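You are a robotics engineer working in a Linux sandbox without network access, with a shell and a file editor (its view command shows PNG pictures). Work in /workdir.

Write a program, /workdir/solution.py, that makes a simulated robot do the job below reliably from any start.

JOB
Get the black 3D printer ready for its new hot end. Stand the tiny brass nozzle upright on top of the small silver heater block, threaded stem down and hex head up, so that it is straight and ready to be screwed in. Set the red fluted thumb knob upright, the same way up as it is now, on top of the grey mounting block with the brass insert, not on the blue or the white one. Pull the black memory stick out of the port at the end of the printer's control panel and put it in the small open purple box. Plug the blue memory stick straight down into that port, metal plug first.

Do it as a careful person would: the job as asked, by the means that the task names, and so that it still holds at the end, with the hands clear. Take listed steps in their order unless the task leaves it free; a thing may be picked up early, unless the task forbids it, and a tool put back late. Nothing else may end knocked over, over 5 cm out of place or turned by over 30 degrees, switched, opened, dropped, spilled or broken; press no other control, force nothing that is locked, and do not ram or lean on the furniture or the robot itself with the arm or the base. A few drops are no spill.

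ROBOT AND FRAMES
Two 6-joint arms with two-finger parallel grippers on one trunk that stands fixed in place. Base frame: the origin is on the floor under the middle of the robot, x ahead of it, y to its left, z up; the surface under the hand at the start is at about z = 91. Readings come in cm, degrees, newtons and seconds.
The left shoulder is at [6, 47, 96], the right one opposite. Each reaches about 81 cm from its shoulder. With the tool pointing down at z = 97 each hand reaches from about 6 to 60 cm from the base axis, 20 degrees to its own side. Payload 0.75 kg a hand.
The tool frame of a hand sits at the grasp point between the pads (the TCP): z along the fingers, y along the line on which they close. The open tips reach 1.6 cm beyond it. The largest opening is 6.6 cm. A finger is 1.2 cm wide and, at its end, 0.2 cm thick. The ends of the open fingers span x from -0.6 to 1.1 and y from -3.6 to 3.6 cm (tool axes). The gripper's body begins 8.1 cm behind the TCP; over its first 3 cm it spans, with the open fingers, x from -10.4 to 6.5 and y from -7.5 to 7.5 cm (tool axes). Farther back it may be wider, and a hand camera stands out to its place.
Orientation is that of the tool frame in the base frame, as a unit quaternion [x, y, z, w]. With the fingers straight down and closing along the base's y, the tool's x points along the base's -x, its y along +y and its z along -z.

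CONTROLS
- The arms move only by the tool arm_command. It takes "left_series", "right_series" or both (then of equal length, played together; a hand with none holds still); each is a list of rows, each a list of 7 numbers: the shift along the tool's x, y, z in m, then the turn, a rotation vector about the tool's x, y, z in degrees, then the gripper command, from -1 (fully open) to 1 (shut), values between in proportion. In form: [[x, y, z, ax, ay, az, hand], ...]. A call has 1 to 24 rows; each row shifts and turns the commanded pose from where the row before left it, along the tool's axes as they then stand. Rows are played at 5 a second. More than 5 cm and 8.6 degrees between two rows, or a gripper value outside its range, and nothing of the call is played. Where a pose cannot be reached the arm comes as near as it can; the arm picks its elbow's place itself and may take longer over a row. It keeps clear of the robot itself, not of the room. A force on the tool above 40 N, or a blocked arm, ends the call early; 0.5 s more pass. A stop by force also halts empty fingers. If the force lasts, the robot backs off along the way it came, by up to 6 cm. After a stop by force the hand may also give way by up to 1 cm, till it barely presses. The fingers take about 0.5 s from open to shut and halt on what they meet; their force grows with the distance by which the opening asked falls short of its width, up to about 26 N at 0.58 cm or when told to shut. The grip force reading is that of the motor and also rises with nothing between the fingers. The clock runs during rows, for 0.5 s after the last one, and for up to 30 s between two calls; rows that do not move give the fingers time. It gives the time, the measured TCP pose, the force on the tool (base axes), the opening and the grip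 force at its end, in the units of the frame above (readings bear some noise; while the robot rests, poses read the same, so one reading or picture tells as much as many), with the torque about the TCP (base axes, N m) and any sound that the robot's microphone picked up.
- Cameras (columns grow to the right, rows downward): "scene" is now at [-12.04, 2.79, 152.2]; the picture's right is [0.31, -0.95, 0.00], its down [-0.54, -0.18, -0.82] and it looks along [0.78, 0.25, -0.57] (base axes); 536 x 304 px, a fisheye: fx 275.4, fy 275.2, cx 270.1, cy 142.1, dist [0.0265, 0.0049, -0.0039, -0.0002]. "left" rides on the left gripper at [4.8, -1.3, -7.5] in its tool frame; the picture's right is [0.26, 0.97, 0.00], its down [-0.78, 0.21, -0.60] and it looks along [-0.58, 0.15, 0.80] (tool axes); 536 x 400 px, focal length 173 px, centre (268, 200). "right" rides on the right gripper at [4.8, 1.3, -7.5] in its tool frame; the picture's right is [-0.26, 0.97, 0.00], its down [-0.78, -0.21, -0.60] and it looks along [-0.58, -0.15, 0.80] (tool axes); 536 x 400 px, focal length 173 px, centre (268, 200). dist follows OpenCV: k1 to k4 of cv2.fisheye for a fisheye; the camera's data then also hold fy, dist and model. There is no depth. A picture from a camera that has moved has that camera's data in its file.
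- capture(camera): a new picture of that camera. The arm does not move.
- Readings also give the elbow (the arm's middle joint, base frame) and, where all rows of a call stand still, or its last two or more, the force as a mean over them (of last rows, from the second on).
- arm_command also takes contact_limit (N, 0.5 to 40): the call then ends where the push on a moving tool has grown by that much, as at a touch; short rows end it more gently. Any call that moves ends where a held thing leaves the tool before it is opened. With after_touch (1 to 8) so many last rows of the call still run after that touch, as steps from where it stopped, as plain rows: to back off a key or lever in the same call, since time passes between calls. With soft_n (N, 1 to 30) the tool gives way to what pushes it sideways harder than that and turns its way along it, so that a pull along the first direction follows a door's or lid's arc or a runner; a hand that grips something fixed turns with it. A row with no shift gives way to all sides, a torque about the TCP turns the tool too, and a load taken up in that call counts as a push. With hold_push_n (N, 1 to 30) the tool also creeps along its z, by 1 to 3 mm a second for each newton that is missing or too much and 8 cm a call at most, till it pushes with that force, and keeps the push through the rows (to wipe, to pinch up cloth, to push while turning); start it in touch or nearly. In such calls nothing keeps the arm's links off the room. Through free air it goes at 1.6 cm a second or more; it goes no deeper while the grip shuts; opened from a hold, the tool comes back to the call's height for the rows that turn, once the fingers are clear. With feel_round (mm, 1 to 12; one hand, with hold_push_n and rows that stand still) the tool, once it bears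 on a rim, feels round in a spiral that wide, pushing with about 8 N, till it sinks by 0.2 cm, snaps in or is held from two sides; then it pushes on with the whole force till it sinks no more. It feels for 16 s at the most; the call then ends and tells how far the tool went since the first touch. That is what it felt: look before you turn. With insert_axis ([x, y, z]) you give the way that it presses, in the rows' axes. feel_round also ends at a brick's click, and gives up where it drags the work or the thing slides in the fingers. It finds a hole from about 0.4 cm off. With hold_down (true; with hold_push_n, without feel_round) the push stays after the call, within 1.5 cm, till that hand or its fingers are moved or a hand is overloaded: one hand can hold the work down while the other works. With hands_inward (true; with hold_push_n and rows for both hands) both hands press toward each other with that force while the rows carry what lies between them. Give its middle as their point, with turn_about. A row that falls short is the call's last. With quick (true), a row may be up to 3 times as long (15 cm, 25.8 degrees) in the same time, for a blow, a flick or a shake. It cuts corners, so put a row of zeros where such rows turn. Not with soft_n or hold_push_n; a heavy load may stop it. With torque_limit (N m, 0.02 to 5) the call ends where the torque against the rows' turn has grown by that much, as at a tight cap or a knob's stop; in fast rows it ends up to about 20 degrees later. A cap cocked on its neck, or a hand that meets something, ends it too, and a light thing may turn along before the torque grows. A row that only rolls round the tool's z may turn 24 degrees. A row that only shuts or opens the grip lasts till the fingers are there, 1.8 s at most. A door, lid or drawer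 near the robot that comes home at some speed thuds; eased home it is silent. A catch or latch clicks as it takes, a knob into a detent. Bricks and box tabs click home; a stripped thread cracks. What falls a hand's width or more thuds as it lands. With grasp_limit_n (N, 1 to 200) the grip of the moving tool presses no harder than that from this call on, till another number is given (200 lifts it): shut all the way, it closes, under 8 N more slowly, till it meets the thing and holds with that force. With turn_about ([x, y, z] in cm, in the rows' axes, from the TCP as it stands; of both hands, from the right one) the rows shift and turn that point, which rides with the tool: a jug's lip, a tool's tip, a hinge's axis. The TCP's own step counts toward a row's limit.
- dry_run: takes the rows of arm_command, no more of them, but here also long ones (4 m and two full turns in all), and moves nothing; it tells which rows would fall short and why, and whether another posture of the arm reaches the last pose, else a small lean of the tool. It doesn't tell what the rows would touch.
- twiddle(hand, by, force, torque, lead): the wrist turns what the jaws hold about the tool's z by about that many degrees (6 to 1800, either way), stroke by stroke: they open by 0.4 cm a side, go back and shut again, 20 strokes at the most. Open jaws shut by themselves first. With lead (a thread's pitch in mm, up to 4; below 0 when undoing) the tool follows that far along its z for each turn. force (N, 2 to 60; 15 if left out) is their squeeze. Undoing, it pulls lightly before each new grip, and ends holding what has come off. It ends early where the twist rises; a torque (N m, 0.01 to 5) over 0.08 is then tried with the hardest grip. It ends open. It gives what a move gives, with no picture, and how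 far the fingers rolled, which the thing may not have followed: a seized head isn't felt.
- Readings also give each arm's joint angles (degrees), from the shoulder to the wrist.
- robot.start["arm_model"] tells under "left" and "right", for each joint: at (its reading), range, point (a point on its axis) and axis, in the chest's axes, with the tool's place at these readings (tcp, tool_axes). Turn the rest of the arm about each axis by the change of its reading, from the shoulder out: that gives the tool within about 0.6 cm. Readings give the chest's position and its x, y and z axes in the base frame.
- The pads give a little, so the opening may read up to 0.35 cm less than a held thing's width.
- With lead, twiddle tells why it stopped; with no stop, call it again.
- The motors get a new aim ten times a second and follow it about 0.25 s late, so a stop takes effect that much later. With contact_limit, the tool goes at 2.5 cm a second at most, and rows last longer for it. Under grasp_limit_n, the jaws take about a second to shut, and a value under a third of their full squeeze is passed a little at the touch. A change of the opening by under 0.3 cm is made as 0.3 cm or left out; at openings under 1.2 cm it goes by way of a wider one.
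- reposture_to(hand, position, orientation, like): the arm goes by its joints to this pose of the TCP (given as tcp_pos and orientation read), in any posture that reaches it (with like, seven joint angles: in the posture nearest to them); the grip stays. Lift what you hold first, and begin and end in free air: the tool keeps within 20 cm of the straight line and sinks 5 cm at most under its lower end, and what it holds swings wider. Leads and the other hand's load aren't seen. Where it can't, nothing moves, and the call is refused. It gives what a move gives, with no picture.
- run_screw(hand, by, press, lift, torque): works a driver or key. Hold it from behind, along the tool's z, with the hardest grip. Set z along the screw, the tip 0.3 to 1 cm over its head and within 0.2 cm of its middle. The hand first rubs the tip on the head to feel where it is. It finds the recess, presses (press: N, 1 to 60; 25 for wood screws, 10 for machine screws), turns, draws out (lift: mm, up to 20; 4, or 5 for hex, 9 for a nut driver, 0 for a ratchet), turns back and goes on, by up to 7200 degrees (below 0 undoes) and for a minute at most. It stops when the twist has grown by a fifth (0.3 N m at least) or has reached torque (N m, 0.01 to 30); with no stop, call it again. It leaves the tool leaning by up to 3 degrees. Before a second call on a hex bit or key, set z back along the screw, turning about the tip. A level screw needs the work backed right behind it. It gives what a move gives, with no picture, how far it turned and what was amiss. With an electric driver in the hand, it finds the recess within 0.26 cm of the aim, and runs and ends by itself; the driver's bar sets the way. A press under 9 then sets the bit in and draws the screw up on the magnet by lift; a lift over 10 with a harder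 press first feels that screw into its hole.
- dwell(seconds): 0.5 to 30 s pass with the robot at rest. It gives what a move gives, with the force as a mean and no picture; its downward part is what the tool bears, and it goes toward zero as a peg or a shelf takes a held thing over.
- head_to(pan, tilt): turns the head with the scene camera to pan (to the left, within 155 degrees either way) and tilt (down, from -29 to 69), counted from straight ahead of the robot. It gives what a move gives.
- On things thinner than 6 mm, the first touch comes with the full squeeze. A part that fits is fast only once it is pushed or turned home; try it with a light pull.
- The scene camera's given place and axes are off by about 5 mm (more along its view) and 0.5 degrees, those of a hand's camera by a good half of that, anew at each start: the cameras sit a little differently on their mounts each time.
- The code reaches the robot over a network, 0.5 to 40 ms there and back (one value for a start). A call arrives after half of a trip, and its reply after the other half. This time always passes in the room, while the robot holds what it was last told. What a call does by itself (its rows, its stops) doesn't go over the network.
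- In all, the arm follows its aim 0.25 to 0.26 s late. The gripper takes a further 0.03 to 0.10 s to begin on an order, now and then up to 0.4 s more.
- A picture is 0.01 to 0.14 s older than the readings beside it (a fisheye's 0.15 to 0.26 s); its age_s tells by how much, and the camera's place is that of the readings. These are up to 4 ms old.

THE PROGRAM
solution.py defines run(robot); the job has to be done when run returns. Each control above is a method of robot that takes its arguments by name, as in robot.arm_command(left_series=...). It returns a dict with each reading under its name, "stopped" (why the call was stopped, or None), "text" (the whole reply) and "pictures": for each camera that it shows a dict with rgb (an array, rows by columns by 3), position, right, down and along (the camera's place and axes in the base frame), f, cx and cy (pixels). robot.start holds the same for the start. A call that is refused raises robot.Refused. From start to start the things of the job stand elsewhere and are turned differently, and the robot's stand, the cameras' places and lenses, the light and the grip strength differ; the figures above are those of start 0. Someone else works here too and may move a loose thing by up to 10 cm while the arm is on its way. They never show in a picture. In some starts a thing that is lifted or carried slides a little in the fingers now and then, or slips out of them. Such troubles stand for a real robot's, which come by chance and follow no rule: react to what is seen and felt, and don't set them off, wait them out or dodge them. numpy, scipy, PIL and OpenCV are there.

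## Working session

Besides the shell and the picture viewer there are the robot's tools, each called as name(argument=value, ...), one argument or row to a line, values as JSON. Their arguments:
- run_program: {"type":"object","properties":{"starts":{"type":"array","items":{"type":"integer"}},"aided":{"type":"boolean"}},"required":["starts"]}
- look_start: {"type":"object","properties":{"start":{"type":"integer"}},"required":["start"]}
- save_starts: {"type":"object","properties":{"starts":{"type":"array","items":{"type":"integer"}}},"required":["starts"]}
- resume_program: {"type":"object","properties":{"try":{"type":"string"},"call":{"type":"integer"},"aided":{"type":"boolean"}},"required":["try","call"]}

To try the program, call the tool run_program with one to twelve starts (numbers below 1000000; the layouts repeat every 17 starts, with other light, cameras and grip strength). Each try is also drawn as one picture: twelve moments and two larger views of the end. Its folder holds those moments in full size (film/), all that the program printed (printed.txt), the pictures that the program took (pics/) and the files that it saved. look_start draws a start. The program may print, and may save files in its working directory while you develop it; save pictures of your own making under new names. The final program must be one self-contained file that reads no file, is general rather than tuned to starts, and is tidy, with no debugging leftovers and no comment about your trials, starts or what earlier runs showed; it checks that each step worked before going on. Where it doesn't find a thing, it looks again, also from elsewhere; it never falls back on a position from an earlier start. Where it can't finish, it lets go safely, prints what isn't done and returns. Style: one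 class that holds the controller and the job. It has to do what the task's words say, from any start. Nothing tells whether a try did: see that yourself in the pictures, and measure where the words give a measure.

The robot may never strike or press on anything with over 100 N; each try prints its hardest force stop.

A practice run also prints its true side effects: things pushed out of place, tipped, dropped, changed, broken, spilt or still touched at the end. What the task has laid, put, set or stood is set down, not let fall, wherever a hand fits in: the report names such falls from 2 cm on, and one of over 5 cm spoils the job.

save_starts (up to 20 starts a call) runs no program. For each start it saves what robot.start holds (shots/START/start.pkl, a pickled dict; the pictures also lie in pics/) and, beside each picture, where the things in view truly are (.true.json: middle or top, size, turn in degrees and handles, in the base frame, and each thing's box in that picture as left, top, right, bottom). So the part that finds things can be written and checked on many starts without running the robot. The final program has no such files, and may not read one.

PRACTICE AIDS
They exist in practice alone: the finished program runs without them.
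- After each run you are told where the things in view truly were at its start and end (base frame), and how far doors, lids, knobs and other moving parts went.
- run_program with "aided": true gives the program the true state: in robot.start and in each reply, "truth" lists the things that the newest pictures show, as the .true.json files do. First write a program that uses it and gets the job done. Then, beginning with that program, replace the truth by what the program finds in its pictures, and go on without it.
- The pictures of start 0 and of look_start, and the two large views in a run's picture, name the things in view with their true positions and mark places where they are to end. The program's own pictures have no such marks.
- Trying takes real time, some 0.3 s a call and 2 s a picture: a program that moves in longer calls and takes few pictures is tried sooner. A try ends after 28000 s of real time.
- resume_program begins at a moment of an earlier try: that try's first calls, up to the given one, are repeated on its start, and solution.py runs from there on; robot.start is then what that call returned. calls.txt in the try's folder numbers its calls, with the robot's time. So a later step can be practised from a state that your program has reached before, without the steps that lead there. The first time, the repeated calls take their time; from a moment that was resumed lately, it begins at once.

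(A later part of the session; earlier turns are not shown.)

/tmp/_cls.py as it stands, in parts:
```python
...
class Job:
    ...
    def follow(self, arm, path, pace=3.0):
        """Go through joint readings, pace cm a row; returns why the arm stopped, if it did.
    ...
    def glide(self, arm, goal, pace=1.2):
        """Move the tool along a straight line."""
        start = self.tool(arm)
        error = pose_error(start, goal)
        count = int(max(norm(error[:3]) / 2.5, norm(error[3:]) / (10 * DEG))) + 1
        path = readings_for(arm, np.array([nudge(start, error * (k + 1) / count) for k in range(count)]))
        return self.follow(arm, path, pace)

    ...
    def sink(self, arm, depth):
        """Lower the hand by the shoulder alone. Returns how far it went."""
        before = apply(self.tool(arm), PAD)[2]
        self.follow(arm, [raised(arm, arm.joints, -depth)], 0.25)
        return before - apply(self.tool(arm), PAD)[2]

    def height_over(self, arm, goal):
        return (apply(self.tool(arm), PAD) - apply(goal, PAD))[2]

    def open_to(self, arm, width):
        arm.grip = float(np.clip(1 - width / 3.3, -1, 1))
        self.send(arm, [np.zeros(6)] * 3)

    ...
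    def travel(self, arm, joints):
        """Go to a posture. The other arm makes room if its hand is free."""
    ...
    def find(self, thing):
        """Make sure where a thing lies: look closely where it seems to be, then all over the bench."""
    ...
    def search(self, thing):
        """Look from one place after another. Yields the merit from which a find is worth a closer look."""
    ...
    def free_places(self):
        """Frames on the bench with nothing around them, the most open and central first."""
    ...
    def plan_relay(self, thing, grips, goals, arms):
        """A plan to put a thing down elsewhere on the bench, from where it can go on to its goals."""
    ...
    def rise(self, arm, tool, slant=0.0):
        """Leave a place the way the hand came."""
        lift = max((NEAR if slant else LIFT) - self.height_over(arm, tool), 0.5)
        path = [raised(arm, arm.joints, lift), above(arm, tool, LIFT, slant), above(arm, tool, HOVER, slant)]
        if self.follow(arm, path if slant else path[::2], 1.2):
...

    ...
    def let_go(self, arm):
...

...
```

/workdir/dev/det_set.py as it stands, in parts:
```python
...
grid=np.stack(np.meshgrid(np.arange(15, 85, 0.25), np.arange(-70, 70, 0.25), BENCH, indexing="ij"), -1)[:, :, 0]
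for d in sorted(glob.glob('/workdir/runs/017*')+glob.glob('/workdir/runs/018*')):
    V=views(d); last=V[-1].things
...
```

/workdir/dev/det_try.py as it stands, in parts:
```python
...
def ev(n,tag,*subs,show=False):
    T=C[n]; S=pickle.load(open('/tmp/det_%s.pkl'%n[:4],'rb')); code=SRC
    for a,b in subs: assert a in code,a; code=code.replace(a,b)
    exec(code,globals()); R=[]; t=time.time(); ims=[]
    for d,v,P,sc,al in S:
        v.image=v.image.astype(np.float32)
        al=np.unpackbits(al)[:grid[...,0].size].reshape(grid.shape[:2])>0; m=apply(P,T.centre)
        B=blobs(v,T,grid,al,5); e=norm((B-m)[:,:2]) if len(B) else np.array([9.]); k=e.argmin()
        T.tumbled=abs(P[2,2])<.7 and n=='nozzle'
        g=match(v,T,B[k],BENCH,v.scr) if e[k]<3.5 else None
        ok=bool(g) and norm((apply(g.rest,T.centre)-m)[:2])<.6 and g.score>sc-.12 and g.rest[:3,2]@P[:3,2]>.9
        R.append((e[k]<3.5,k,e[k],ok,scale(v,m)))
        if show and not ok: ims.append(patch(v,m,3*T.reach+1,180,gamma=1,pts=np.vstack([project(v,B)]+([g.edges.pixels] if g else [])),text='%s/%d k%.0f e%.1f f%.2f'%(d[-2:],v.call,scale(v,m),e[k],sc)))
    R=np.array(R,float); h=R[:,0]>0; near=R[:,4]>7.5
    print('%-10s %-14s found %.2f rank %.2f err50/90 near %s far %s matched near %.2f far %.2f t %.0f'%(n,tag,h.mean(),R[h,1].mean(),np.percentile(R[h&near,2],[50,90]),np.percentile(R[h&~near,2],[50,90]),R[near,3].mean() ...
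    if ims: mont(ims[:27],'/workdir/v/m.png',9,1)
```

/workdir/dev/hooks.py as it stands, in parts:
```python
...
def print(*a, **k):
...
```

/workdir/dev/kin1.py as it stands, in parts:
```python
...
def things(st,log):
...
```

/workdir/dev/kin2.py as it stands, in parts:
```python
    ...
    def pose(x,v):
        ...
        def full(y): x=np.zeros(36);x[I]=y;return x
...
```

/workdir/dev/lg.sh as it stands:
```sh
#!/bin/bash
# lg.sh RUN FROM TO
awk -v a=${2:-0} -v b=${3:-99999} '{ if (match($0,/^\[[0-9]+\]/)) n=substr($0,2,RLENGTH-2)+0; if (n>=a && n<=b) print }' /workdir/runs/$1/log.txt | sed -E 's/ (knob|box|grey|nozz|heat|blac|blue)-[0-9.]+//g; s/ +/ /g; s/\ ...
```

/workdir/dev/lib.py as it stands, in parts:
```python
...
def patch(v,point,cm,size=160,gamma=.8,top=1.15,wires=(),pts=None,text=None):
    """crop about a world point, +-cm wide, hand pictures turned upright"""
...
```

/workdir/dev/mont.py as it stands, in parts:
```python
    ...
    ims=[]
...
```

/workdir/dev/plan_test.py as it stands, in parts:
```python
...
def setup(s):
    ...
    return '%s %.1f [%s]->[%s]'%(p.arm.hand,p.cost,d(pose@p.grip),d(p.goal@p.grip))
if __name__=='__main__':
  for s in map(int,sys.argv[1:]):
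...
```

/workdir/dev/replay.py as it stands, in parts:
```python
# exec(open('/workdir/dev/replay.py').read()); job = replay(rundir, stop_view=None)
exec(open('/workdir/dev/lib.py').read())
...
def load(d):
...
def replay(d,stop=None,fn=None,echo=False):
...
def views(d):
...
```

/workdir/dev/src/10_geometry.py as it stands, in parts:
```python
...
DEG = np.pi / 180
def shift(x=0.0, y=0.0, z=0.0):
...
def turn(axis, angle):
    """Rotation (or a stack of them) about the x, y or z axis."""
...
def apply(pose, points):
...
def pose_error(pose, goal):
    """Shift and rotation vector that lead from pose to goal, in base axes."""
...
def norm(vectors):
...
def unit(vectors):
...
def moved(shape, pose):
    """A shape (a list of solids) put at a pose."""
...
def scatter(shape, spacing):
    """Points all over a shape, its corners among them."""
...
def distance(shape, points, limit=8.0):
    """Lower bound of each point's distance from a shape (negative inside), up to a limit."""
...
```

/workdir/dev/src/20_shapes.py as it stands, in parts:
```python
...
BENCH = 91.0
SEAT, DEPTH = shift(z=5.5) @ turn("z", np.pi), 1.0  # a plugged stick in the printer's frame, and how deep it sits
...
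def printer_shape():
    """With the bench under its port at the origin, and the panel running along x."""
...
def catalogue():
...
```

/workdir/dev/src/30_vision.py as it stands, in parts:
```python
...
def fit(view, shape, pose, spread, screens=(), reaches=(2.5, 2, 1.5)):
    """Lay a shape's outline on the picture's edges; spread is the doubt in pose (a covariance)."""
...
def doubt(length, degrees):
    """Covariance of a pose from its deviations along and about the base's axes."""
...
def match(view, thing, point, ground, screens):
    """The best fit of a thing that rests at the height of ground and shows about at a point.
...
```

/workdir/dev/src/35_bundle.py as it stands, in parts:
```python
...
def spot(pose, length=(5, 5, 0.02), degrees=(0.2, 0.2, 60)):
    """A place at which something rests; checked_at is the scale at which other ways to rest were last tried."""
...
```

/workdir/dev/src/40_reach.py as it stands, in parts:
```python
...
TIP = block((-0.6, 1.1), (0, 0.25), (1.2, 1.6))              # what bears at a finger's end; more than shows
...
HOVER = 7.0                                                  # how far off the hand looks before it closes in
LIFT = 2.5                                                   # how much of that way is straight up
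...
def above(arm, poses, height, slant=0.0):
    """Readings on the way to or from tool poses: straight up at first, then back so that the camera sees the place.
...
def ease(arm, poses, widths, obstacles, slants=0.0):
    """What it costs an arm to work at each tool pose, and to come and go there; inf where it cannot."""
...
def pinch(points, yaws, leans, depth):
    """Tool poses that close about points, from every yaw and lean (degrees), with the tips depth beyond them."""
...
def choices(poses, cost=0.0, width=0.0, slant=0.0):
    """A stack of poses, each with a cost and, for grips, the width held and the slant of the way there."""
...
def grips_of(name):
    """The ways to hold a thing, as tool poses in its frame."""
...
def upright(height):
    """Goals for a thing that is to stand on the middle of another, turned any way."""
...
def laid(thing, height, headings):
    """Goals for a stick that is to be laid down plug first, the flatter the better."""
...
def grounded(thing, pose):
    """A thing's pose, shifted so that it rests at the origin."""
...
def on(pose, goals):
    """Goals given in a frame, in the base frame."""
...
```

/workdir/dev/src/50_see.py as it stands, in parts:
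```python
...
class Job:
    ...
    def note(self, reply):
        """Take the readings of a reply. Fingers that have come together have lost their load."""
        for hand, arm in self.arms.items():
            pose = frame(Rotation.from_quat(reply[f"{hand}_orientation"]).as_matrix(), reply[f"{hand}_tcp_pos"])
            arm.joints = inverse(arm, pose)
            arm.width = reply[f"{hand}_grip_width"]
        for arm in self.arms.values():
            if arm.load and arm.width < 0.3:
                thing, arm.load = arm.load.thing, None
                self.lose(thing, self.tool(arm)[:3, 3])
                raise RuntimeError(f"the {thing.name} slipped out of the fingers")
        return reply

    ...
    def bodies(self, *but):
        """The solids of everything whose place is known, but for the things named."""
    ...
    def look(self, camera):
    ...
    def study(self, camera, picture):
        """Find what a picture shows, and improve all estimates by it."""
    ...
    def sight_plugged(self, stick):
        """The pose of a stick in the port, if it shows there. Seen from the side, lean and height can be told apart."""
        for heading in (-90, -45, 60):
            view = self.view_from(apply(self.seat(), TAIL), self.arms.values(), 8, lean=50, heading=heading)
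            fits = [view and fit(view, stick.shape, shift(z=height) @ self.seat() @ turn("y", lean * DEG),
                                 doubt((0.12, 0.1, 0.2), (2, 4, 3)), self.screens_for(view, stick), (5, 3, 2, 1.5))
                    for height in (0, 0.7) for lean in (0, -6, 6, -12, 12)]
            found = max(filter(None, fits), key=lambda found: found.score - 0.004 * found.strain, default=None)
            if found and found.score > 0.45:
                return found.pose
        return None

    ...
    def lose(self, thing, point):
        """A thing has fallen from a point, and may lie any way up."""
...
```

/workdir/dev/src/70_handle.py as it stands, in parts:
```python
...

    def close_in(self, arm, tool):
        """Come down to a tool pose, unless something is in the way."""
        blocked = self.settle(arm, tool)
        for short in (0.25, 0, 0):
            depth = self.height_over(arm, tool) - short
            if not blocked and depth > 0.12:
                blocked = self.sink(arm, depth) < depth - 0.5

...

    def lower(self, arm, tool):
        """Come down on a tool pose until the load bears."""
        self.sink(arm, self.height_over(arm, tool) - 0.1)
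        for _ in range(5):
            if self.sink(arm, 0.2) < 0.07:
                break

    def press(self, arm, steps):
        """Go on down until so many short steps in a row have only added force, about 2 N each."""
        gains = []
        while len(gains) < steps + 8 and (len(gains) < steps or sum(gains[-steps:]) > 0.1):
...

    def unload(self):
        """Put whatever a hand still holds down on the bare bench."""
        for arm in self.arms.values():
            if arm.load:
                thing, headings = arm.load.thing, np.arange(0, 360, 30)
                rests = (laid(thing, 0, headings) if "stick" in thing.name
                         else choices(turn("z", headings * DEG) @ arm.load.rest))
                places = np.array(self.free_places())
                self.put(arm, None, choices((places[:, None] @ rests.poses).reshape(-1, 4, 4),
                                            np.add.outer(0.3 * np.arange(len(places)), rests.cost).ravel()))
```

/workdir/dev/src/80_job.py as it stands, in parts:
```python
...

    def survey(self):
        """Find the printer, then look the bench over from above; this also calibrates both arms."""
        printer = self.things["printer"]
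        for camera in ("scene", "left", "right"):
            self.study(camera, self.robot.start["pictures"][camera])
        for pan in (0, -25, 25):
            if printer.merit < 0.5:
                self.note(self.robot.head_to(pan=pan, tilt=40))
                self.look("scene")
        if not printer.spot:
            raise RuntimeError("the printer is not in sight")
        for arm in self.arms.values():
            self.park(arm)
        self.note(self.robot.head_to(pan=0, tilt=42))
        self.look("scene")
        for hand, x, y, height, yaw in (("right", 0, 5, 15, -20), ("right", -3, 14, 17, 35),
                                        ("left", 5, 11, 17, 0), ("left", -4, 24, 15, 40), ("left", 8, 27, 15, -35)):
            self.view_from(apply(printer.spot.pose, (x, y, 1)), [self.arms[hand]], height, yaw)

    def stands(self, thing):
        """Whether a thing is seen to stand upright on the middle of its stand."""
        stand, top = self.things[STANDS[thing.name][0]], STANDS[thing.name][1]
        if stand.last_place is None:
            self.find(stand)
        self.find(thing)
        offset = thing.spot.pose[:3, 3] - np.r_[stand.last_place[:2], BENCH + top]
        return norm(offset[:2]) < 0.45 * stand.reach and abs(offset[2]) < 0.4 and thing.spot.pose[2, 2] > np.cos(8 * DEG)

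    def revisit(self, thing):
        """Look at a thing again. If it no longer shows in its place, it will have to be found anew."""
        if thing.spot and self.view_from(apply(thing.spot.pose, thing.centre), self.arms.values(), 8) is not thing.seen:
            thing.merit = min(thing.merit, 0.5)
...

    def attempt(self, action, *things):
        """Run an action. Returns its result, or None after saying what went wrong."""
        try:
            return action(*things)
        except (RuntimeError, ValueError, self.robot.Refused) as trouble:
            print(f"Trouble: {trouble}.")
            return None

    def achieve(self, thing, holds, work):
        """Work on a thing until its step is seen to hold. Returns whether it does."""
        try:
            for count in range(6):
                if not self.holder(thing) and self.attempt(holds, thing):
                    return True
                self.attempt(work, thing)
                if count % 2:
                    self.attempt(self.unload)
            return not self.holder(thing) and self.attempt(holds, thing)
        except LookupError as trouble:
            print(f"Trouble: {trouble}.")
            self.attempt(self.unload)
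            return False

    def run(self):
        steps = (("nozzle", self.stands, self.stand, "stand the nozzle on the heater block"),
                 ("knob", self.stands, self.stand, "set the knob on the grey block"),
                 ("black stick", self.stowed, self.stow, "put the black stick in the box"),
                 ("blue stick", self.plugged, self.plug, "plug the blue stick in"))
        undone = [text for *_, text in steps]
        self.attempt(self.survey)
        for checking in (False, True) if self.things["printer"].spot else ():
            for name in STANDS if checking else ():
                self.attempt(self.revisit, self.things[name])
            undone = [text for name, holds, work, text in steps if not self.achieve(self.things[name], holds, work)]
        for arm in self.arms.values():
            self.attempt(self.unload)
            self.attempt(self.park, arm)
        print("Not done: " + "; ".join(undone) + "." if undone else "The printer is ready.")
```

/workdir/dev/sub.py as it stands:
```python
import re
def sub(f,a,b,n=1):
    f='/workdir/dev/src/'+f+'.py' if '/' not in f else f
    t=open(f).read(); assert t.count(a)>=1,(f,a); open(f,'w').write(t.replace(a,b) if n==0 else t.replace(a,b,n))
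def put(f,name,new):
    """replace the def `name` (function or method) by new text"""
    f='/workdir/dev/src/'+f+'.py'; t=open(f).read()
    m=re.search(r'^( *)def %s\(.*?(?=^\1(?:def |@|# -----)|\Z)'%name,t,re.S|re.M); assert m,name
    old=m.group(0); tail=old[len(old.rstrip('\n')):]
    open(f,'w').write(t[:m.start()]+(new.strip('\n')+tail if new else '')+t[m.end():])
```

```bash
cd /workdir; for r in runs/019_start{30,55,56} runs/018_start{47,43}; do echo $r; awk '/plan knob/{f=1} /== stands knob True/{if(f)exit} f' $r/log.txt | grep -v "travelled\|\] open" | sed -E 's/ (prin|box|nozz|heat|blac|blue)[-*][0-9.]+(\[[^]]*\])?//g; s/ +/ /g' | tail -9 | cut -c1-150; done
```

```text
runs/019_start30
[47] view left grey*0.83[-0.32 0.18 -0. ]
[49] load True slid [-0.02 0.03 0. 0.14 -0.85 0.04] err [-0.37 0.2 -0.01] tilt 2.7 1
[49] view left grey*0.83[-0.32 0.17 0. ]
[50] settled [ 0.03 0.03 -1.8 1.08 1.01 0.2 ] tip [59.79 4.11 95.55] F [-17.9, 13.2, -2.1] w 3.67
[51] sank 1.61 of 1.70 tip [59.97 4.22 93.94] F [-6.3, 3.4, 2.1] w 3.67 None
[52] sank 0.13 of 0.20 tip [59.96 4.21 93.8 ] F [-21.4, 16.2, -1.9] w 3.67 None
[53] sank 0.00 of 0.20 tip [59.97 4.2 93.8 ] F [-11.1, 7.5, 3.0] w 3.67 None
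[53] lowered knob c[60.1, 4.3, 94.0] tilt 2 yaw -26.0 z[93.0, 95.1]
[56] view left knob*0.92[-0.42 0.24 0.06] grey-0.83
runs/019_start55
[51] load True slid [-0.04 -0.01 -0. 0.13 -0.84 -0.2 ] err [0.3 0.21 0.1 ] tilt 0.7 1
[51] view left grey*0.90[0.43 0.24 0.01]
[53] load True slid [-0.03 0. -0.01 -0.02 -0.81 -0.1 ] err [0.34 0.17 0.05] tilt 3.5 2
[53] view left grey*0.90[0.44 0.23 0.01]
[55] settled [-0.07 -0.01 -0.78 0.48 0.89 0.01] tip [57.19 18.58 94.15] F [-9.8, 4.7, 0.0] w 3.74
[56] sank 0.60 of 0.68 tip [57.25 18.57 93.56] F [-16.4, 8.9, -2.1] w 3.74 None
[57] sank -0.00 of 0.20 tip [57.28 18.55 93.56] F [-4.1, 2.0, 2.6] w 3.74 None
[57] lowered knob c[57.1, 18.3, 94.1] tilt 1 yaw 77.0 z[93.1, 95.1]
[60] view left knob*0.94[0.34 0.22 0.15] grey-0.90
runs/019_start56
[60] load True slid [-0.04 -0.01 0.01 -0.08 -1.23 0.02] err [ 0.39 -0.02 0.07] tilt 1.1 0
[60] view right grey*0.91[ 0.48 -0.07 0.03]
[62] load True slid [-0.05 0.03 -0.02 -0.12 -0.49 0.04] err [ 0.44 -0.11 0.1 ] tilt 2.9 1
[62] view right grey*0.91[ 0.47 -0.07 0.03]
[64] settled [-0.04 0.03 -0.13 0.12 0.24 0.25] tip [ 64.6 -11.1 93.6] F [-28.6, -13.6, -3.7] w 3.65
[65] sank -0.01 of 0.03 tip [ 64.69 -11.22 93.61] F [-8.4, -4.7, 1.1] w 3.65 None
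[66] sank -0.02 of 0.20 tip [ 64.77 -11.23 93.63] F [-0.4, 0.2, 3.6] w 3.65 None
[66] lowered knob c[64.3, -11.3, 94.1] tilt 2 yaw 101.0 z[93.1, 95.2]
[69] view right knob*0.91[ 0.37 -0.07 0.11] grey*0.91[ 0.48 -0.05 0.03]
runs/018_start47
[49] load True slid [ 0.36 -0.06 0.35 0.13 0.88 0.17] err [-0.28 0.32 -0.01] tilt 1.3 5
[49] view left grey*0.86[-0.2 0.32 -0.01]
[51] load True slid [-0.01 0.02 -0.03 0.13 0.62 -0.05] err [-0.21 0.37 0.08] tilt 2.1 0
[51] view left grey*0.86[-0.21 0.33 -0.01]
[53] settled [-0.02 -0.01 -0.27 0.06 0.19 0.39] tip [59.8 4.5 94.16] F [-6.8, 4.5, 1.6] w 3.65
[54] sank 0.12 of 0.17 tip [59.75 4.52 94.05] F [4.7, -3.3, 5.7] w 3.65 None
[55] sank 0.06 of 0.20 tip [59.66 4.52 93.98] F [-18.7, 13.9, -1.9] w 3.65 None
[55] lowered knob c[59.9, 4.2, 94.1] tilt 2 yaw -26.0 z[93.0, 95.2]
[58] view left knob*0.93[-0.31 0.38 0.06] grey-0.86
runs/018_start43
[47] view left grey*0.94[-0.23 -0.26 0.01]
[49] load True slid [ 0.01 -0.03 0.01 0.04 -0.24 -0.04] err [-0.29 -0.31 0.06] tilt 1.5 0
[49] view left grey*0.94[-0.23 -0.26 0.01]
[50] settled [-0.07 -0.02 -0.95 0.31 0.37 -0.11] tip [59.75 -0.95 94.53] F [-22.4, 21.6, -2.9] w 3.64
[51] sank 0.57 of 0.85 tip [59.74 -0.97 93.97] F [-2.4, 1.7, 4.4] w 3.64 None
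[52] sank 0.36 of 0.20 tip [59.77 -0.99 93.61] F [-13.7, 12.0, -0.3] w 3.64 None
[53] sank 0.00 of 0.20 tip [59.77 -0.99 93.61] F [-7.0, 5.9, 2.9] w 3.64 None
[53] lowered knob c[59.7, -0.5, 94.0] tilt 1 yaw 45.0 z[93.0, 95.1]
[56] view left knob*0.95[-0.24 -0.26 0.06] grey-0.94
```

```bash
cd /workdir; cat > /tmp/t.py <<'E'
import glob,re
for d in sorted(glob.glob('runs/01[4789]_*')):
    L=open(d+'/log.txt').read().split('\n')
    for i,l in enumerate(L):
        if 'lowered nozzle' in l:
            j=i
            while 'settled' not in L[j]: j-=1
            m=re.search(r'settled \[([^]]*)\] tip \[([^]]*)\]',L[j]); e=[float(x) for x in m.group(1).split()]; t=[float(x) for x in m.group(2).split()]
            goal=t[2]+e[2]; s=[re.search(r'sank (\S+) of (\S+) tip \[([^]]*)\]',x) for x in L[j:i] if 'sank' in x]
            print(d[5:],'over %.2f'%(float(s[-1].group(3).split()[2])-goal),' '.join('%s/%s'%(x.group(1),x.group(2)) for x in s),'|',re.search(r'tilt \d+',l).group(0),l.split('z[')[-1])
E
python3 /tmp/t.py
```

```text
014_start17 over 0.09 0.50/0.71 0.18/0.20 0.04/0.20 | tilt 2 92.1, 94.1]
014_start18 over 0.09 0.37/0.66 0.19/0.20 0.08/0.20 0.03/0.20 | tilt 1 92.1, 94.1]
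014_start19 over 0.07 0.17/0.46 0.19/0.20 0.14/0.20 -0.00/0.20 | tilt 3 92.1, 94.1]
014_start20 over 0.09 0.76/0.75 -0.00/0.20 | tilt 2 92.1, 94.1]
014_start21 over 0.00 0.50/0.68 0.16/0.20 0.12/0.20 -0.00/0.20 | tilt 1 92.1, 94.1]
014_start22 over 0.21 0.49/0.60 0.01/0.20 | tilt 2 92.1, 94.1]
014_start23 over 0.03 0.28/0.25 0.04/0.20 | tilt 2 92.1, 94.2]
014_start24 over 0.08 0.63/0.61 0.00/0.20 | tilt 1 92.1, 94.1]
014_start27 over 0.02 0.62/0.68 0.15/0.20 -0.01/0.20 | tilt 3 92.1, 94.2]
014_start28 over 0.04 0.56/0.63 0.13/0.20 0.00/0.20 | tilt 4 92.1, 94.2]
014_start29 over 0.08 0.20/0.37 0.20/0.20 0.00/0.20 | tilt 5 92.1, 94.2]
014_start30 over -0.02 1.05/0.94 0.01/0.20 | tilt 2 92.1, 94.1]
017_start20 over -0.05 0.92/0.77 -0.00/0.20 | tilt 3 92.1, 94.1]
017_start21 over 0.10 0.57/0.76 0.19/0.20 -0.00/0.20 | tilt 2 92.1, 94.1]
017_start25 over 0.05 0.56/0.94 0.29/0.20 0.13/0.20 0.00/0.20 | tilt 1 92.1, 94.1]
017_start26 over 0.03 0.59/0.77 0.11/0.20 0.16/0.20 -0.02/0.20 | tilt 3 92.1, 94.1]
017_start28 over 0.07 0.50/0.47 -0.00/0.20 | tilt 1 92.1, 94.1]
017_start29 over 0.15 0.40/0.45 -0.00/0.20 | tilt 1 92.2, 94.3]
017_start30 over -0.20 0.85/0.82 0.15/0.20 0.11/0.20 0.01/0.20 | tilt 2 92.1, 94.1]
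017_start30 over 0.13 1.00/1.04 0.01/0.20 | tilt 4 92.1, 94.2]
017_start31 over 0.04 0.76/0.71 0.00/0.20 | tilt 2 92.1, 94.1]
017_start32 over 0.00 1.00/0.90 0.00/0.20 | tilt 0 92.1, 94.1]
017_start33 over 0.04 0.45/0.45 0.05/0.20 | tilt 1 92.1, 94.1]
017_start34 over -0.00 0.88/0.89 0.10/0.20 0.00/0.20 | tilt 0 92.1, 94.1]
017_start39 over 0.21 -0.02/0.05 -0.04/0.20 | tilt 1 92.2, 94.2]
018_start40 over 0.07 0.41/0.37 -0.01/0.20 | tilt 4 92.1, 94.2]
018_start41 over 0.03 0.38/0.40 0.07/0.20 0.01/0.20 | tilt 2 92.1, 94.1]
018_start42 over 0.18 0.75/0.85 0.02/0.20 | tilt 4 92.3, 94.4]
018_start43 over 0.08 0.79/0.77 -0.00/0.20 | tilt 5 92.1, 94.2]
018_start44 over 0.35 0.44/0.74 0.05/0.20 | tilt 2 92.4, 94.5]
018_start45 over -0.02 0.57/0.67 0.10/0.20 0.11/0.20 0.01/0.20 | tilt 1 91.0, 93.0]
018_start45 over 0.12 0.53/0.62 0.07/0.20 | tilt 3 92.1, 94.2]
018_start46 over 0.06 0.57/0.56 0.03/0.20 | tilt 0 92.1, 94.1]
018_start47 over -0.01 0.88/0.86 0.10/0.20 -0.00/0.20 | tilt 1 92.1, 94.1]
018_start48 over 0.01 2.23/2.15 0.00/0.20 | tilt 2 92.1, 94.1]
018_start49 over 0.03 0.33/0.55 0.29/0.20 -0.00/0.20 | tilt 3 92.1, 94.1]
018_start50 over 0.02 0.74/0.76 0.10/0.20 -0.00/0.20 | tilt 2 92.1, 94.1]
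018_start51 over 0.20 0.51/0.61 0.00/0.20 | tilt 7 92.1, 94.2]
019_start26 over 0.02 0.86/0.86 0.08/0.20 0.00/0.20 | tilt 3 92.1, 94.1]
019_start30 over 0.13 0.97/1.01 0.01/0.20 | tilt 1 92.1, 94.1]
019_start43 over 0.34 0.33/0.65 0.07/0.20 | tilt 3 92.4, 94.4]
019_start43 over -0.06 0.52/0.69 0.13/0.20 0.19/0.20 -0.00/0.20 | tilt 91 90.8, 92.1]
019_start43 over 0.06 0.39/0.61 0.25/0.20 0.01/0.20 | tilt 1 92.1, 94.1]
019_start45 over 0.09 0.40/0.41 0.02/0.20 | tilt 1 92.1, 94.1]
019_start46 over 0.05 0.55/0.50 -0.00/0.20 | tilt 1 92.1, 94.1]
019_start47 over 0.00 1.06/0.97 0.01/0.20 | tilt 3 92.1, 94.1]
019_start50 over 0.31 0.26/0.52 0.06/0.20 | tilt 1 92.3, 94.4]
019_start52 over 0.10 0.90/0.91 0.01/0.20 | tilt 1 92.1, 94.1]
019_start53 over 0.00 0.33/0.43 0.10/0.20 0.09/0.20 0.00/0.20 | tilt 2 92.1, 94.1]
019_start54 over 0.09 0.22/0.50 0.27/0.20 0.02/0.20 | tilt 3 92.1, 94.1]
019_start55 over 0.03 1.01/0.94 -0.00/0.20 | tilt 2 92.1, 94.1]
019_start56 over 0.14 0.30/0.50 0.16/0.20 0.00/0.20 | tilt 3 92.1, 94.1]
```

```bash
cd /workdir; cat dev/lib.py | head -70; W=160 dev/lg.sh 019_start55 169 180;  W=160 dev/lg.sh 019_start46 172 180
```

```text
import glob,os,pickle,sys,json,time
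for _f in sorted(glob.glob('/workdir/dev/src/*.py')):
    if os.path.basename(_f)<'50': exec(compile(open(_f).read(),_f,'exec'))
_cls=[f for f in sorted(glob.glob('/workdir/dev/src/*.py')) if os.path.basename(f)>='50']
if _cls:
    open('/tmp/_cls.py','w').write(''.join(open(f).read() for f in _cls)); exec(compile(open('/tmp/_cls.py').read(),'/tmp/_cls.py','exec'))
np.set_printoptions(linewidth=200,suppress=True,precision=2)
sys.path.insert(0,'/workdir/dev')
from mont import mont
def tool(r,h): return frame(Rotation.from_quat(r[h+'_orientation']).as_matrix(),r[h+'_tcp_pos'])
def canvas(v,k=2.,gamma=.7,top=1.15):
    return cv2.resize(((np.clip(v.image/top,0,1))**gamma*255).astype(np.uint8)[:,:,::-1],None,fx=k,fy=k,interpolation=cv2.INTER_CUBIC)
def wire(b,v,shape,pose,k,col=(0,255,0),org=(0,0)):
    eye=apply(invert(pose),v.pose[:3,3])
    for p in shape:
        f=(p.planes@np.r_[eye,1]>0)[p.faces]; sharp=np.prod(p.planes[p.faces,:3],1).sum(1)<.75
        for e in p.points[p.ends[(f[:,0]!=f[:,1])|(f.all(1)&sharp)]]:
            s=apply(pose,np.linspace(e[0],e[1],12)); s=s[(s-v.pose[:3,3])@v.pose[:3,2]>.5]
            if len(s)>1:
                u=np.clip((project(v,s)-org+.5)*k-.5,-2e4,2e4); cv2.polylines(b,[(u*16).astype(np.int32)],False,col,1,cv2.LINE_AA,4)
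def dots(b,px,k,col=(0,0,255),org=(0,0)):
    for u in px-np.array(org): cv2.circle(b,(int((u[0]+.5)*k),int((u[1]+.5)*k)),1,col,-1)
def patch(v,point,cm,size=160,gamma=.8,top=1.15,wires=(),pts=None,text=None):
    """crop about a world point, +-cm wide, hand pictures turned upright"""
    point=np.asarray(point,float); c=project(v,point); r=cm*norm(project(v,point+v.pose[:3,0]*.1)-c)/.1; k=size/2/r; org=c-r+.5
    M=np.array([[k,0,(.5-org[0])*k-.5],[0,k,(.5-org[1])*k-.5]])
    b=cv2.warpAffine(v.image,M,(size,size),flags=cv2.INTER_CUBIC); b=(np.clip(b/top,0,1)**gamma*255).astype(np.uint8)[:,:,::-1].copy()
    for w in wires: wire(b,v,w[0],w[1],k,w[2] if len(w)>2 else (0,255,0),org)
    if pts is not None: dots(b,pts,k,org=org)
    if v.camera!='scene' and v.pose[2,1]>0: b=b[::-1,::-1].copy()
    if text: cv2.putText(b,text,(2,11),0,.38,(255,0,255),1)
    return b
NAMES={'brass nozzle':'nozzle','heater block':'heater','red fluted knob':'knob','grey mounting block':'mount','purple project box':'box','blue memory stick':'blue','black memory stick':'black','printer one stick port':'printer'}
def truth_pose(t):
    n=NAMES[t['name']]
    if n=='printer': return shift(*t['top'][:2],BENCH)
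    P=shift(*t['centre'])@turn('z',t['yaw']*DEG)
    if n=='blue' and t['tilt']>45: return shift(*t['centre'][:2],91.45)@turn('z',t['yaw']*DEG)@turn('x',np.pi/2)@shift(z=-2.6)
    P[2,3]=t['foot_top_z'][0]; return P
[170] truth: blue stick c[46.1, -9.6, 99.1] tilt 3 yaw 180.0 z[96.5, 101.8]
[174] view left prin*0.87[0.38 0.15]
[176] view left prin*0.87[0.37 0.15]
[179] view right prin*0.87[0.36 0.15] knob*0.94[0.34 0.24 -0.01] grey*0.90[0.38 0.25 0.01] nozz*0.93[0.39 0.23 -0.02] heat*0.77[0.37 0.17 0.02]
[179] plugged at [-0.03 0.01 -0.01 -1.28 7.48 0.25] blue stick c[46.1, -9.6, 99.1] tilt 3 yaw 180.0 z[96.5, 101.8]
[179] == plugged blue stick False blue stick c[46.1, -9.6, 99.1] tilt 3 yaw 180.0 z[96.5, 101.8]
[179] ==== plug
[174] view left prin*0.92[-0.14 -0.07]
[176] view left prin*0.92[-0.14 -0.06]
[179] view right prin*0.92[-0.14 -0.06]
[179] plugged at [-0.11 -0.04 0.54 0.71 0.32 0.48] blue stick c[46.1, -9.6, 99.1] tilt 2 yaw -180.0 z[96.5, 101.7]
[179] == plugged blue stick False blue stick c[46.1, -9.6, 99.1] tilt 2 yaw -180.0 z[96.5, 101.7]
[179] ==== plug
```

```bash
cd /workdir; cat > dev/plug_eval.py <<'E'
import sys; _a=sys.argv[:]; exec(open('/workdir/dev/replay.py').read())
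import re
def cases(runs):
    for d in sorted(sum([glob.glob('/workdir/runs/'+r+'*') for r in runs],[])):
        L=open(d+'/log.txt').read().split('\n'); calls=[]
        for i,l in enumerate(L):
            if 'plugged at' in l:
                j=i-1
                while re.match(r'\[\d+\] (view|travelled|STOP)',L[j]):
                    if ' view ' in L[j]: calls.append(int(L[j][1:L[j].index(']')]))
                    j-=1
        for v in views(d):
            if v.call in calls:
                seat=v.things['printer']@SEAT; eye=v.pose[:3,3]
                if norm(eye-seat[:3,3])<30 and not v.load and unit(seat[:3,3]+3*Z-eye)@v.pose[:3,2]>.85: yield d[-11:].replace('_start','/'),v,seat
if __name__=='__main__':
    st=catalogue()['blue stick']; out=[]
    for d,v,seat in cases(_a[1:]):
        scr=v.screens+moved(printer_shape(),v.things['printer'])
        fits=[fit(v,st.shape,shift(z=h)@seat@turn('y',l*DEG),doubt((0.12,0.1,0.2),(2,4,3)),scr,(5,3,2,1.5)) for h in (0,.7) for l in (0,-6,6,-12,12)]
        f=max(filter(None,fits),key=lambda f:f.score-.004*f.strain); e=pose_error(seat,f.pose)*[1,1,1,57,57,57]
        print(d,v.call,v.camera,'score %.2f sup %.2f'%(f.score,f.support),e,v.truth['blue stick']['tilt'])
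        if f.score<.6 and len(out)<18: out.append(patch(v,seat[:3,3]+3*Z,4.5,200,wires=[(st.shape,f.pose)],text='%s %d %.2f'%(d,v.call,f.score)))
    out+=[np.zeros_like(out[0])]*(-len(out)%6); cv2.imwrite('/workdir/v/m.png',np.vstack([np.hstack(out[i:i+6]) for i in range(0,len(out),6)]))
E
python3 dev/plug_eval.py 019
```

```text
019/26 177 left score 0.51 sup 0.55 [ 0.06  0.03 -0.03 -0.72  2.75  1.92] 3
019/26 188 left score 0.50 sup 0.53 [ 0.07  0.03 -0.03 -1.11  2.51  1.88] 3
019/30 149 left score 0.60 sup 0.68 [ 0.02  0.05 -0.02  0.25  1.15  0.26] 0
019/30 160 left score 0.64 sup 0.71 [ 0.07  0.07 -0.01  0.04  0.54  0.15] 0
019/43 228 left score 0.72 sup 0.78 [ 0.03  0.03  0.01 -0.83  4.33  2.24] 5
019/43 239 left score 0.71 sup 0.77 [ 0.07  0.04 -0.    0.23  4.43  1.29] 5
019/45 157 right score 0.47 sup 0.63 [ 0.08  0.07 -0.04  0.23  1.16  0.14] 1
019/45 165 right score 0.42 sup 0.62 [ 0.08  0.08 -0.03 -0.96  0.1   0.09] 1
019/45 167 right score 0.45 sup 0.65 [ 0.07  0.08 -0.03 -0.24  0.83  1.  ] 1
019/45 170 right score 0.86 sup 0.86 [ 0.01 -0.06 -0.03 -0.93  0.99  0.72] 1
019/46 165 left score 0.47 sup 0.53 [ 0.09  0.05  0.05 -0.25  1.37 -0.06] 2
019/46 174 left score 0.44 sup 0.52 [0.06 0.06 0.03 0.01 1.93 0.1 ] 2
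019/46 176 left score 0.30 sup 0.45 [ 0.05  0.06  0.06 -0.05  1.94  0.16] 2
019/46 179 right score 0.71 sup 0.77 [-0.11 -0.04  0.54  0.71  0.32  0.48] 2
019/46 228 left score 0.46 sup 0.52 [0.01 0.04 0.01 0.44 2.86 0.39] 2
019/47 195 left score 0.57 sup 0.65 [ 0.04  0.05 -0.04 -0.2   1.78  0.65] 1
019/47 205 left score 0.60 sup 0.65 [ 0.08  0.06 -0.02 -0.54  1.05  0.24] 1
019/50 175 left score 0.46 sup 0.52 [0.07 0.06 0.01 0.03 1.86 0.47] 2
019/50 184 left score 0.55 sup 0.65 [0.1  0.06 0.02 0.5  1.7  0.32] 2
019/52 171 left score 0.58 sup 0.67 [ 0.07  0.07 -0.02  0.22  1.32  0.05] 1
019/52 179 left score 0.62 sup 0.69 [ 0.07  0.07 -0.03  0.39  1.4   0.2 ] 1
019/53 199 left score 0.46 sup 0.52 [ 0.09  0.07 -0.02  0.78  2.1  -0.35] 1
019/53 207 left score 0.49 sup 0.56 [ 0.08  0.06 -0.01 -0.02  1.74  0.03] 1
019/54 178 left score 0.68 sup 0.73 [ 0.11  0.05 -0.   -1.59  0.82  1.12] 1
019/54 188 left score 0.62 sup 0.68 [ 0.1   0.07 -0.02 -0.22  1.71  0.46] 1
019/55 174 left score 0.32 sup 0.51 [ 0.11  0.05  0.03 -1.18  2.34  0.36] 3
019/55 176 left score 0.28 sup 0.48 [ 0.04  0.05  0.02  0.16  4.27 -0.65] 3
019/55 179 right score 0.76 sup 0.81 [-0.03  0.01 -0.01 -1.28  7.48  0.25] 3
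019/55 226 left score 0.42 sup 0.50 [ 0.06  0.04  0.03 -0.76 -1.29  0.54] 1
019/55 228 left score 0.26 sup 0.43 [-0.02  0.03 -0.   -0.37  0.19  0.8 ] 1
019/55 231 right score 0.74 sup 0.78 [-0.02 -0.02 -0.05 -1.06  1.63  2.57] 1
019/55 240 left score 0.43 sup 0.50 [ 0.03  0.02  0.02 -0.37 -0.67  0.73] 1
019/55 242 left score 0.25 sup 0.42 [ 0.01  0.04 -0.   -0.34 -0.19  0.98] 1
019/55 246 right score 0.79 sup 0.85 [-0.07 -0.02 -0.24 -3.16  7.54  1.7 ] 1
019/55 329 left score 0.33 sup 0.51 [ 0.06  0.04  0.02 -0.43  0.46  0.27] 1
019/55 331 left score 0.26 sup 0.44 [ 0.07  0.07  0.02 -0.5   0.22  0.19] 1
019/55 335 right score 0.76 sup 0.81 [-0.   -0.06 -0.13 -1.76  4.21  1.91] 1
019/56 153 right score 0.62 sup 0.71 [ 0.1   0.07 -0.03  0.62  0.77  0.27] 1
019/56 162 right score 0.62 sup 0.70 [ 0.11  0.07 -0.03  0.61  0.68  0.52] 1
```

View /workdir/v/m.png

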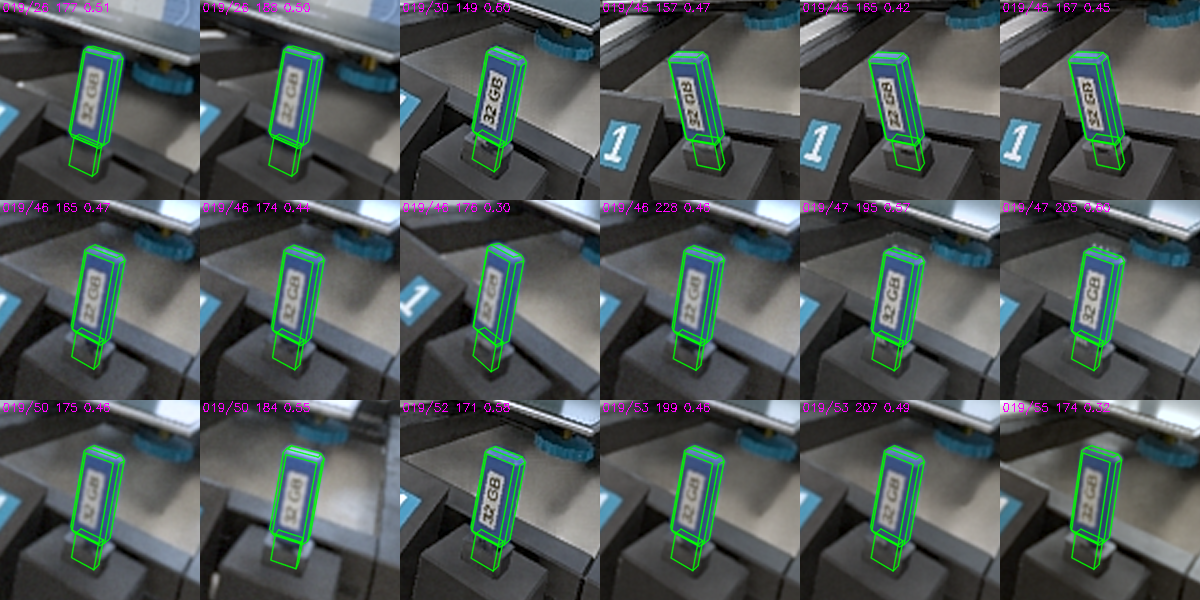

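```bash
cd /workdir; cat > /tmp/t.py <<'E'
exec(open('/workdir/dev/replay.py').read())
st=catalogue()['blue stick']; S=[]
for d in sorted(glob.glob('/workdir/runs/019_*')):
    for v in views(d):
        if 'printer' not in v.things or v.camera=='scene' or v.load: continue
        seat=v.things['printer']@SEAT; eye=v.pose[:3,3]; t=v.truth.get('blue stick')
        if norm(eye-seat[:3,3])<32 and unit(seat[:3,3]+3*Z-eye)@v.pose[:3,2]>.6 and (not t or t['centre'][2]<93):
            scr=v.screens+moved(printer_shape(),v.things['printer'])
            fits=[fit(v,st.shape,shift(z=h)@seat@turn('y',l*DEG),doubt((0.12,0.1,0.2),(2,4,3)),scr,(5,3,2,1.5)) for h in (0,.7) for l in (0,-6,6,-12,12)]
            f=max(filter(None,fits),key=lambda f:f.score-.004*f.strain,default=None)
            if f: S.append((round(f.score,2),round(f.support,2),round(f.visible,2),d[-2:],v.call))
print(len(S)); print(sorted(S)[::-1][:12])
E
python3 /tmp/t.py
```

```text
81
[(np.float64(0.13), np.float64(0.2), np.float64(0.24), '43', 11), (np.float64(0.11), np.float64(0.45), np.float64(0.29), '50', 11), (np.float64(0.09), np.float64(0.65), np.float64(0.08), '53', 11), (np.float64(0.08), np.float64(0.52), np.float64(0.25), '47', 84), (np.float64(0.07), np.float64(0.25), np.float64(1.0), '56', 93), (np.float64(0.06), np.float64(0.34), np.float64(0.52), '52', 87), (np.float64(0.06), np.float64(0.3), np.float64(0.37), '54', 41), (np.float64(0.05), np.float64(0.26), np.float64(0.4), '55', 11), (np.float64(0.04), np.float64(0.28), np.float64(0.23), '52', 11), (np.float64(0.04), np.float64(0.25), np.float64(0.51), '46', 11), (np.float64(0.03), np.float64(0.55), np.float64(0.24), '46', 93), (np.float64(0.03), np.float64(0.16), np.float64(0.56), '43', 41)]
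```

```bash
cd /workdir; cat > /tmp/t.py <<'E'
import glob,pickle,numpy as np,re
for d in sorted(glob.glob('runs/01[4789]_*')):
    try: S=pickle.load(open(d+'/state.pkl','rb'))
    except Exception as e: continue
    last={}; out=[]
    for s in S:
        for n,t in s['truth'].items():
            c=np.array(t.get('centre',t.get('top')))
            if n in last and np.linalg.norm(c-last[n])>1 and abs(c[2]-last[n][2])<.15 and c[2]<92.6: out.append((n,s['call'],(c-last[n]).round(1).tolist()))
            last[n]=c
    L=open(d+'/log.txt').read(); m=re.findall(r'^\[(\d+)\] view.*prin.(0\.\d+)',L,re.M); pm=[float(b) for a,b in m if int(a)<=16][-1]
    if out or pm<.8: print(d[5:],pm,out)
E
python3 /tmp/t.py; grep -h "PRINT Trouble" runs/01[4789]_*/log.txt | sed 's/^[^ ]* //' | sort | uniq -c
```

```text
014_start18 0.77 []
014_start20 0.8 [('blue stick', 94, [8.4, 0.5, 0.0])]
014_start21 0.78 []
014_start24 0.78 []
014_start28 0.76 [('blue stick', 125, [1.3, -7.2, 0.0])]
014_start30 0.78 []
017_start21 0.76 []
017_start25 0.79 []
017_start26 0.76 []
017_start28 0.74 []
017_start30 0.77 [('nozzle', 71, [1.8, 2.6, 0.0])]
017_start32 0.77 []
017_start34 0.77 []
018_start40 0.83 [('blue stick', 112, [0.0, -5.2, 0.0])]
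018_start41 0.81 [('blue stick', 43, [-7.2, -1.1, 0.1]), ('blue stick', 50, [-1.8, -0.3, -0.1])]
018_start42 0.77 []
018_start43 0.79 []
018_start46 0.77 []
018_start47 0.79 []
019_start26 0.75 []
019_start30 0.78 []
019_start43 0.76 []
019_start45 0.84 [('blue stick', 91, [4.8, 5.0, 0.0])]
019_start46 0.78 []
019_start52 0.79 [('blue stick', 93, [-2.5, 5.2, 0.0])]
019_start53 0.8 [('blue stick', 93, [-9.3, 2.3, 0.0])]
019_start54 0.76 []
      1 PRINT Trouble: the arm met something.
      1 PRINT Trouble: the fingers missed the black stick.
      2 PRINT Trouble: the fingers missed the blue stick.
      1 PRINT Trouble: the fingers missed the nozzle.
      1 PRINT Trouble: the knob slipped out of the fingers.
      2 PRINT Trouble: the nozzle cannot be brought to its place as it is held.
      2 PRINT Trouble: the nozzle cannot be reached.
      4 PRINT Trouble: the plug does not go into the port.
```

```bash
cd /workdir; cat > /tmp/ed.py <<'E'
exec(open('/workdir/dev/sub.py').read())
sub('50_see','for heading in (-90, -45, 60):','for heading in (-90, -45, -130):')
sub('50_see','''found.score > 0.45:
                return found.pose''','''found.score > 0.2:
                return found.pose''')
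put('70_handle','lower','''
    def lower(self, arm, tool):
        """Come down on a tool pose until the load bears. A halt short of the pose may be friction, so it has to last."""
        self.sink(arm, self.height_over(arm, tool) - 0.1)
        halts = 0
        for _ in range(9):
            halts = halts + 1 if self.sink(arm, 0.2) < 0.07 else 0
            if halts > np.clip(self.height_over(arm, tool) // 0.12, 0, 2):
                break
''')
sub('70_handle','''            self.find(thing)
            plan = self.plan(thing, thing.spot.pose, grips, goals(), arms)
            relay = self.plan_relay(thing, grips, goals(), arms) if not plan or plan.cost > 9 else None
            plan = min(filter(None, (plan, relay)), key=lambda plan: plan.cost, default=None)
            if not plan:
                raise LookupError(f"the {thing.name} cannot be reached")
''','''            targets = goals()
            self.find(thing)
            plan = self.plan(thing, thing.spot.pose, grips, targets, arms)
            relay = self.plan_relay(thing, grips, targets, arms) if not plan or plan.cost > 9 else None
            plan = min(filter(None, (plan, relay)), key=lambda plan: plan.cost, default=None)
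            if not plan:
                self.dislodge(thing)
                continue
''')
sub('70_handle','''    def close_in(self''','''    def shoves(self, thing):
        """Ways to push a hemmed-in thing into the open with the back of a finger: cost, arm, first tool pose, push."""
        points, obstacles = apply(thing.spot.pose, thing.body[0].points), self.bodies(thing.name)
        middle, pinned = np.r_[points.mean(0)[:2], BENCH + 0.25], distance(obstacles, points).min()
        for heading in range(0, 360, 15) if pinned < 2 else ():
            ahead, aside = turn("z", heading * DEG)[:3, :2].T
            leeway = [distance(obstacles, points + length * ahead).min() for length in (0.5, 1, 2, 3)]
            if min(leeway) < min(pinned, 0) - 0.15:
                continue
            rear = middle + ahead * (((points - middle) @ ahead).min() - 0.8)
            tools = pinch([rear + k * aside for k in (-0.45, 0, 0.45)], (heading - 90, heading + 90), range(-45, 46, 15), 0)
            tools[:, 2, 3] += middle[2] - apply(tools, TIP)[..., 2].min(1)
            for arm in self.arms.values():
                costs = np.mean([ease(arm, shift(*length * ahead) @ tools, np.zeros(len(tools)), obstacles)
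                                 for length in (0, 1.3, 2.6, 4)], 0)
                if np.isfinite(costs.min()):
                    yield costs.min() - min(leeway[-1], 3), arm, tools[costs.argmin()], 4 * ahead

    def dislodge(self, thing):
        """Free a thing that the fingers cannot get round."""
        way = min(self.shoves(thing), key=lambda way: way[0], default=None)
        if not way:
            raise LookupError(f"the {thing.name} cannot be reached")
        _, arm, tool, push = way
        self.open_to(arm, 0)
        self.travel(arm, above(arm, tool, HOVER))
        self.follow(arm, [above(arm, tool, LIFT)], 1.2)
        self.close_in(arm, tool)
        self.glide(arm, shift(*push) @ tool, 0.5)
        self.lose(thing, apply(thing.spot.pose, thing.centre) + 0.8 * push)
        self.rise(arm, self.tool(arm))

    def close_in(self''')
put('70_handle','unload','''
    def unload(self):
        """Put whatever a hand still holds down on the bare bench, if possible the way it lay."""
        for arm in self.arms.values():
            if arm.load:
                thing, headings = arm.load.thing, np.arange(0, 360, 30)
                rests = (laid(thing, 0, headings) if "stick" in thing.name
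                         else choices(turn("z", headings * DEG) @ arm.load.rest))
                as_held = turn("z", headings * DEG) @ grounded(thing, self.tool(arm) @ arm.load.pose)
                poses, costs = np.concatenate([rests.poses, as_held]), np.r_[rests.cost, np.full(len(as_held), 20)]
                places = np.reshape(self.free_places(), (-1, 1, 4, 4))
                self.put(arm, None, choices((places @ poses).reshape(-1, 4, 4),
                                            np.add.outer(0.3 * np.arange(len(places)), costs).ravel()))

    def abandon(self, arm):
        """Lower the load right where it is until it bears, and let go."""
        for _ in range(40):
            if self.sink(arm, 0.8) < 0.2:
                break
        self.let_go(arm)
        self.rise(arm, self.tool(arm))
''')
sub('80_job','''        for arm in self.arms.values():
            self.attempt(self.unload)
            self.attempt(self.park, arm)
''','''        self.attempt(self.unload)
        for arm in self.arms.values():
            if arm.load:
                self.attempt(self.abandon, arm)
            self.attempt(self.park, arm)
''')
put('80_job','survey','''
    def survey(self):
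        """Find the printer, then look the bench over from above; this also calibrates both arms."""
        printer = self.things["printer"]
        for camera in ("scene", "left", "right"):
            self.study(camera, self.robot.start["pictures"][camera])
        for pan in (0, -25, 25):
            if printer.merit < 0.5:
                self.note(self.robot.head_to(pan=pan, tilt=40))
                self.look("scene")
        for arm in self.arms.values():
            self.attempt(self.park, arm)
        self.note(self.robot.head_to(pan=0, tilt=42))
        self.look("scene")
        for hand, x, y, height, yaw in (("right", 0, 5, 15, -20), ("right", -3, 14, 17, 35), ("left", 5, 11, 17, 0),
                                        ("left", -4, 24, 15, 40), ("left", 8, 27, 15, -35)) if printer.spot else ():
            self.attempt(self.view_from, apply(printer.spot.pose, (x, y, 1)), [self.arms[hand]], height, yaw)
        if printer.merit < 0.55:
            raise RuntimeError("the printer is not in sight")
        printer.merit = 1.0
        return True
''')
sub('80_job','''        self.attempt(self.survey)
        for checking in (False, True) if self.things["printer"].spot else ():
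''','''        surveyed = self.attempt(self.survey) or self.attempt(self.survey)
        for checking in (False, True) if surveyed else ():
''')
sub('80_job','''    def attempt(self, action, *things):''','''    def attempt(self, action, *arguments):''')
sub('80_job','''return action(*things)''','''return action(*arguments)''')
E
python3 /tmp/ed.py
cat > /tmp/t.py <<'E'
import sys; __name__='x'; exec(open('/workdir/dev/plan_test.py').read())
rng=np.random.default_rng(1)
for s in (16,0,5,2,11,13):
    job=setup(s); th=job.things['nozzle']; H=job.things['heater'].spot.pose; res=[]
    for k in range(8):
        R=turn('z',rng.uniform(0,6.28))@th.rests[1][0]; a=rng.uniform(0,6.28); u=np.array([np.cos(a),np.sin(a),0])
        for r in np.arange(1,4,.05):
            P=shift(*H[:3,3]+r*u)@R
            if distance(job.bodies('nozzle'),apply(P,scatter(th.shape,.2))).min()>0.02: break
        th.spot=spot(P); g=on(H,upright(1.05)); arms=list(job.arms.values()); t=time.time()
        p=job.plan(th,P,grips_of('nozzle'),g,arms) or job.plan_relay(th,grips_of('nozzle'),g,arms)
        t1=time.time()-t
        if p: res.append('ok%.0f(%.0fs)'%(p.cost,t1)); continue
        w=min(job.shoves(th),key=lambda w:w[0],default=None)
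        res.append('NONE' if not w else 'shove%.1f(%.0fs)'%(w[0],time.time()-t))
    print(s,res)
E
python3 /tmp/t.py
```

```text
16 ['shove1.5(14s)', 'ok12(5s)', 'ok18(6s)', 'ok8(0s)', 'shove0.5(14s)', 'ok6(0s)', 'shove1.6(14s)', 'ok13(4s)']
0 ['ok14(3s)', 'shove-0.9(13s)', 'shove-1.1(13s)', 'shove0.5(12s)', 'ok12(4s)', 'ok5(0s)', 'ok12(4s)', 'ok8(0s)']
5 ['NONE', 'NONE', 'NONE', 'shove0.8(7s)', 'NONE', 'shove-0.9(7s)', 'ok16(1s)', 'NONE']
2 ['ok13(7s)', 'shove0.2(15s)', 'shove-0.0(14s)', 'shove1.5(13s)', 'shove0.9(13s)', 'shove-0.1(12s)', 'ok14(10s)', 'NONE']
11 ['shove-0.7(7s)', 'NONE', 'shove2.2(6s)', 'ok19(6s)', 'shove-0.3(7s)', 'shove2.1(6s)', 'ok9(0s)', 'NONE']
13 ['shove-1.2(12s)', 'shove-1.5(13s)', 'ok8(0s)', 'shove-1.2(14s)', 'shove-0.8(13s)', 'shove-0.7(13s)', 'ok8(0s)', 'ok18(4s)']
```

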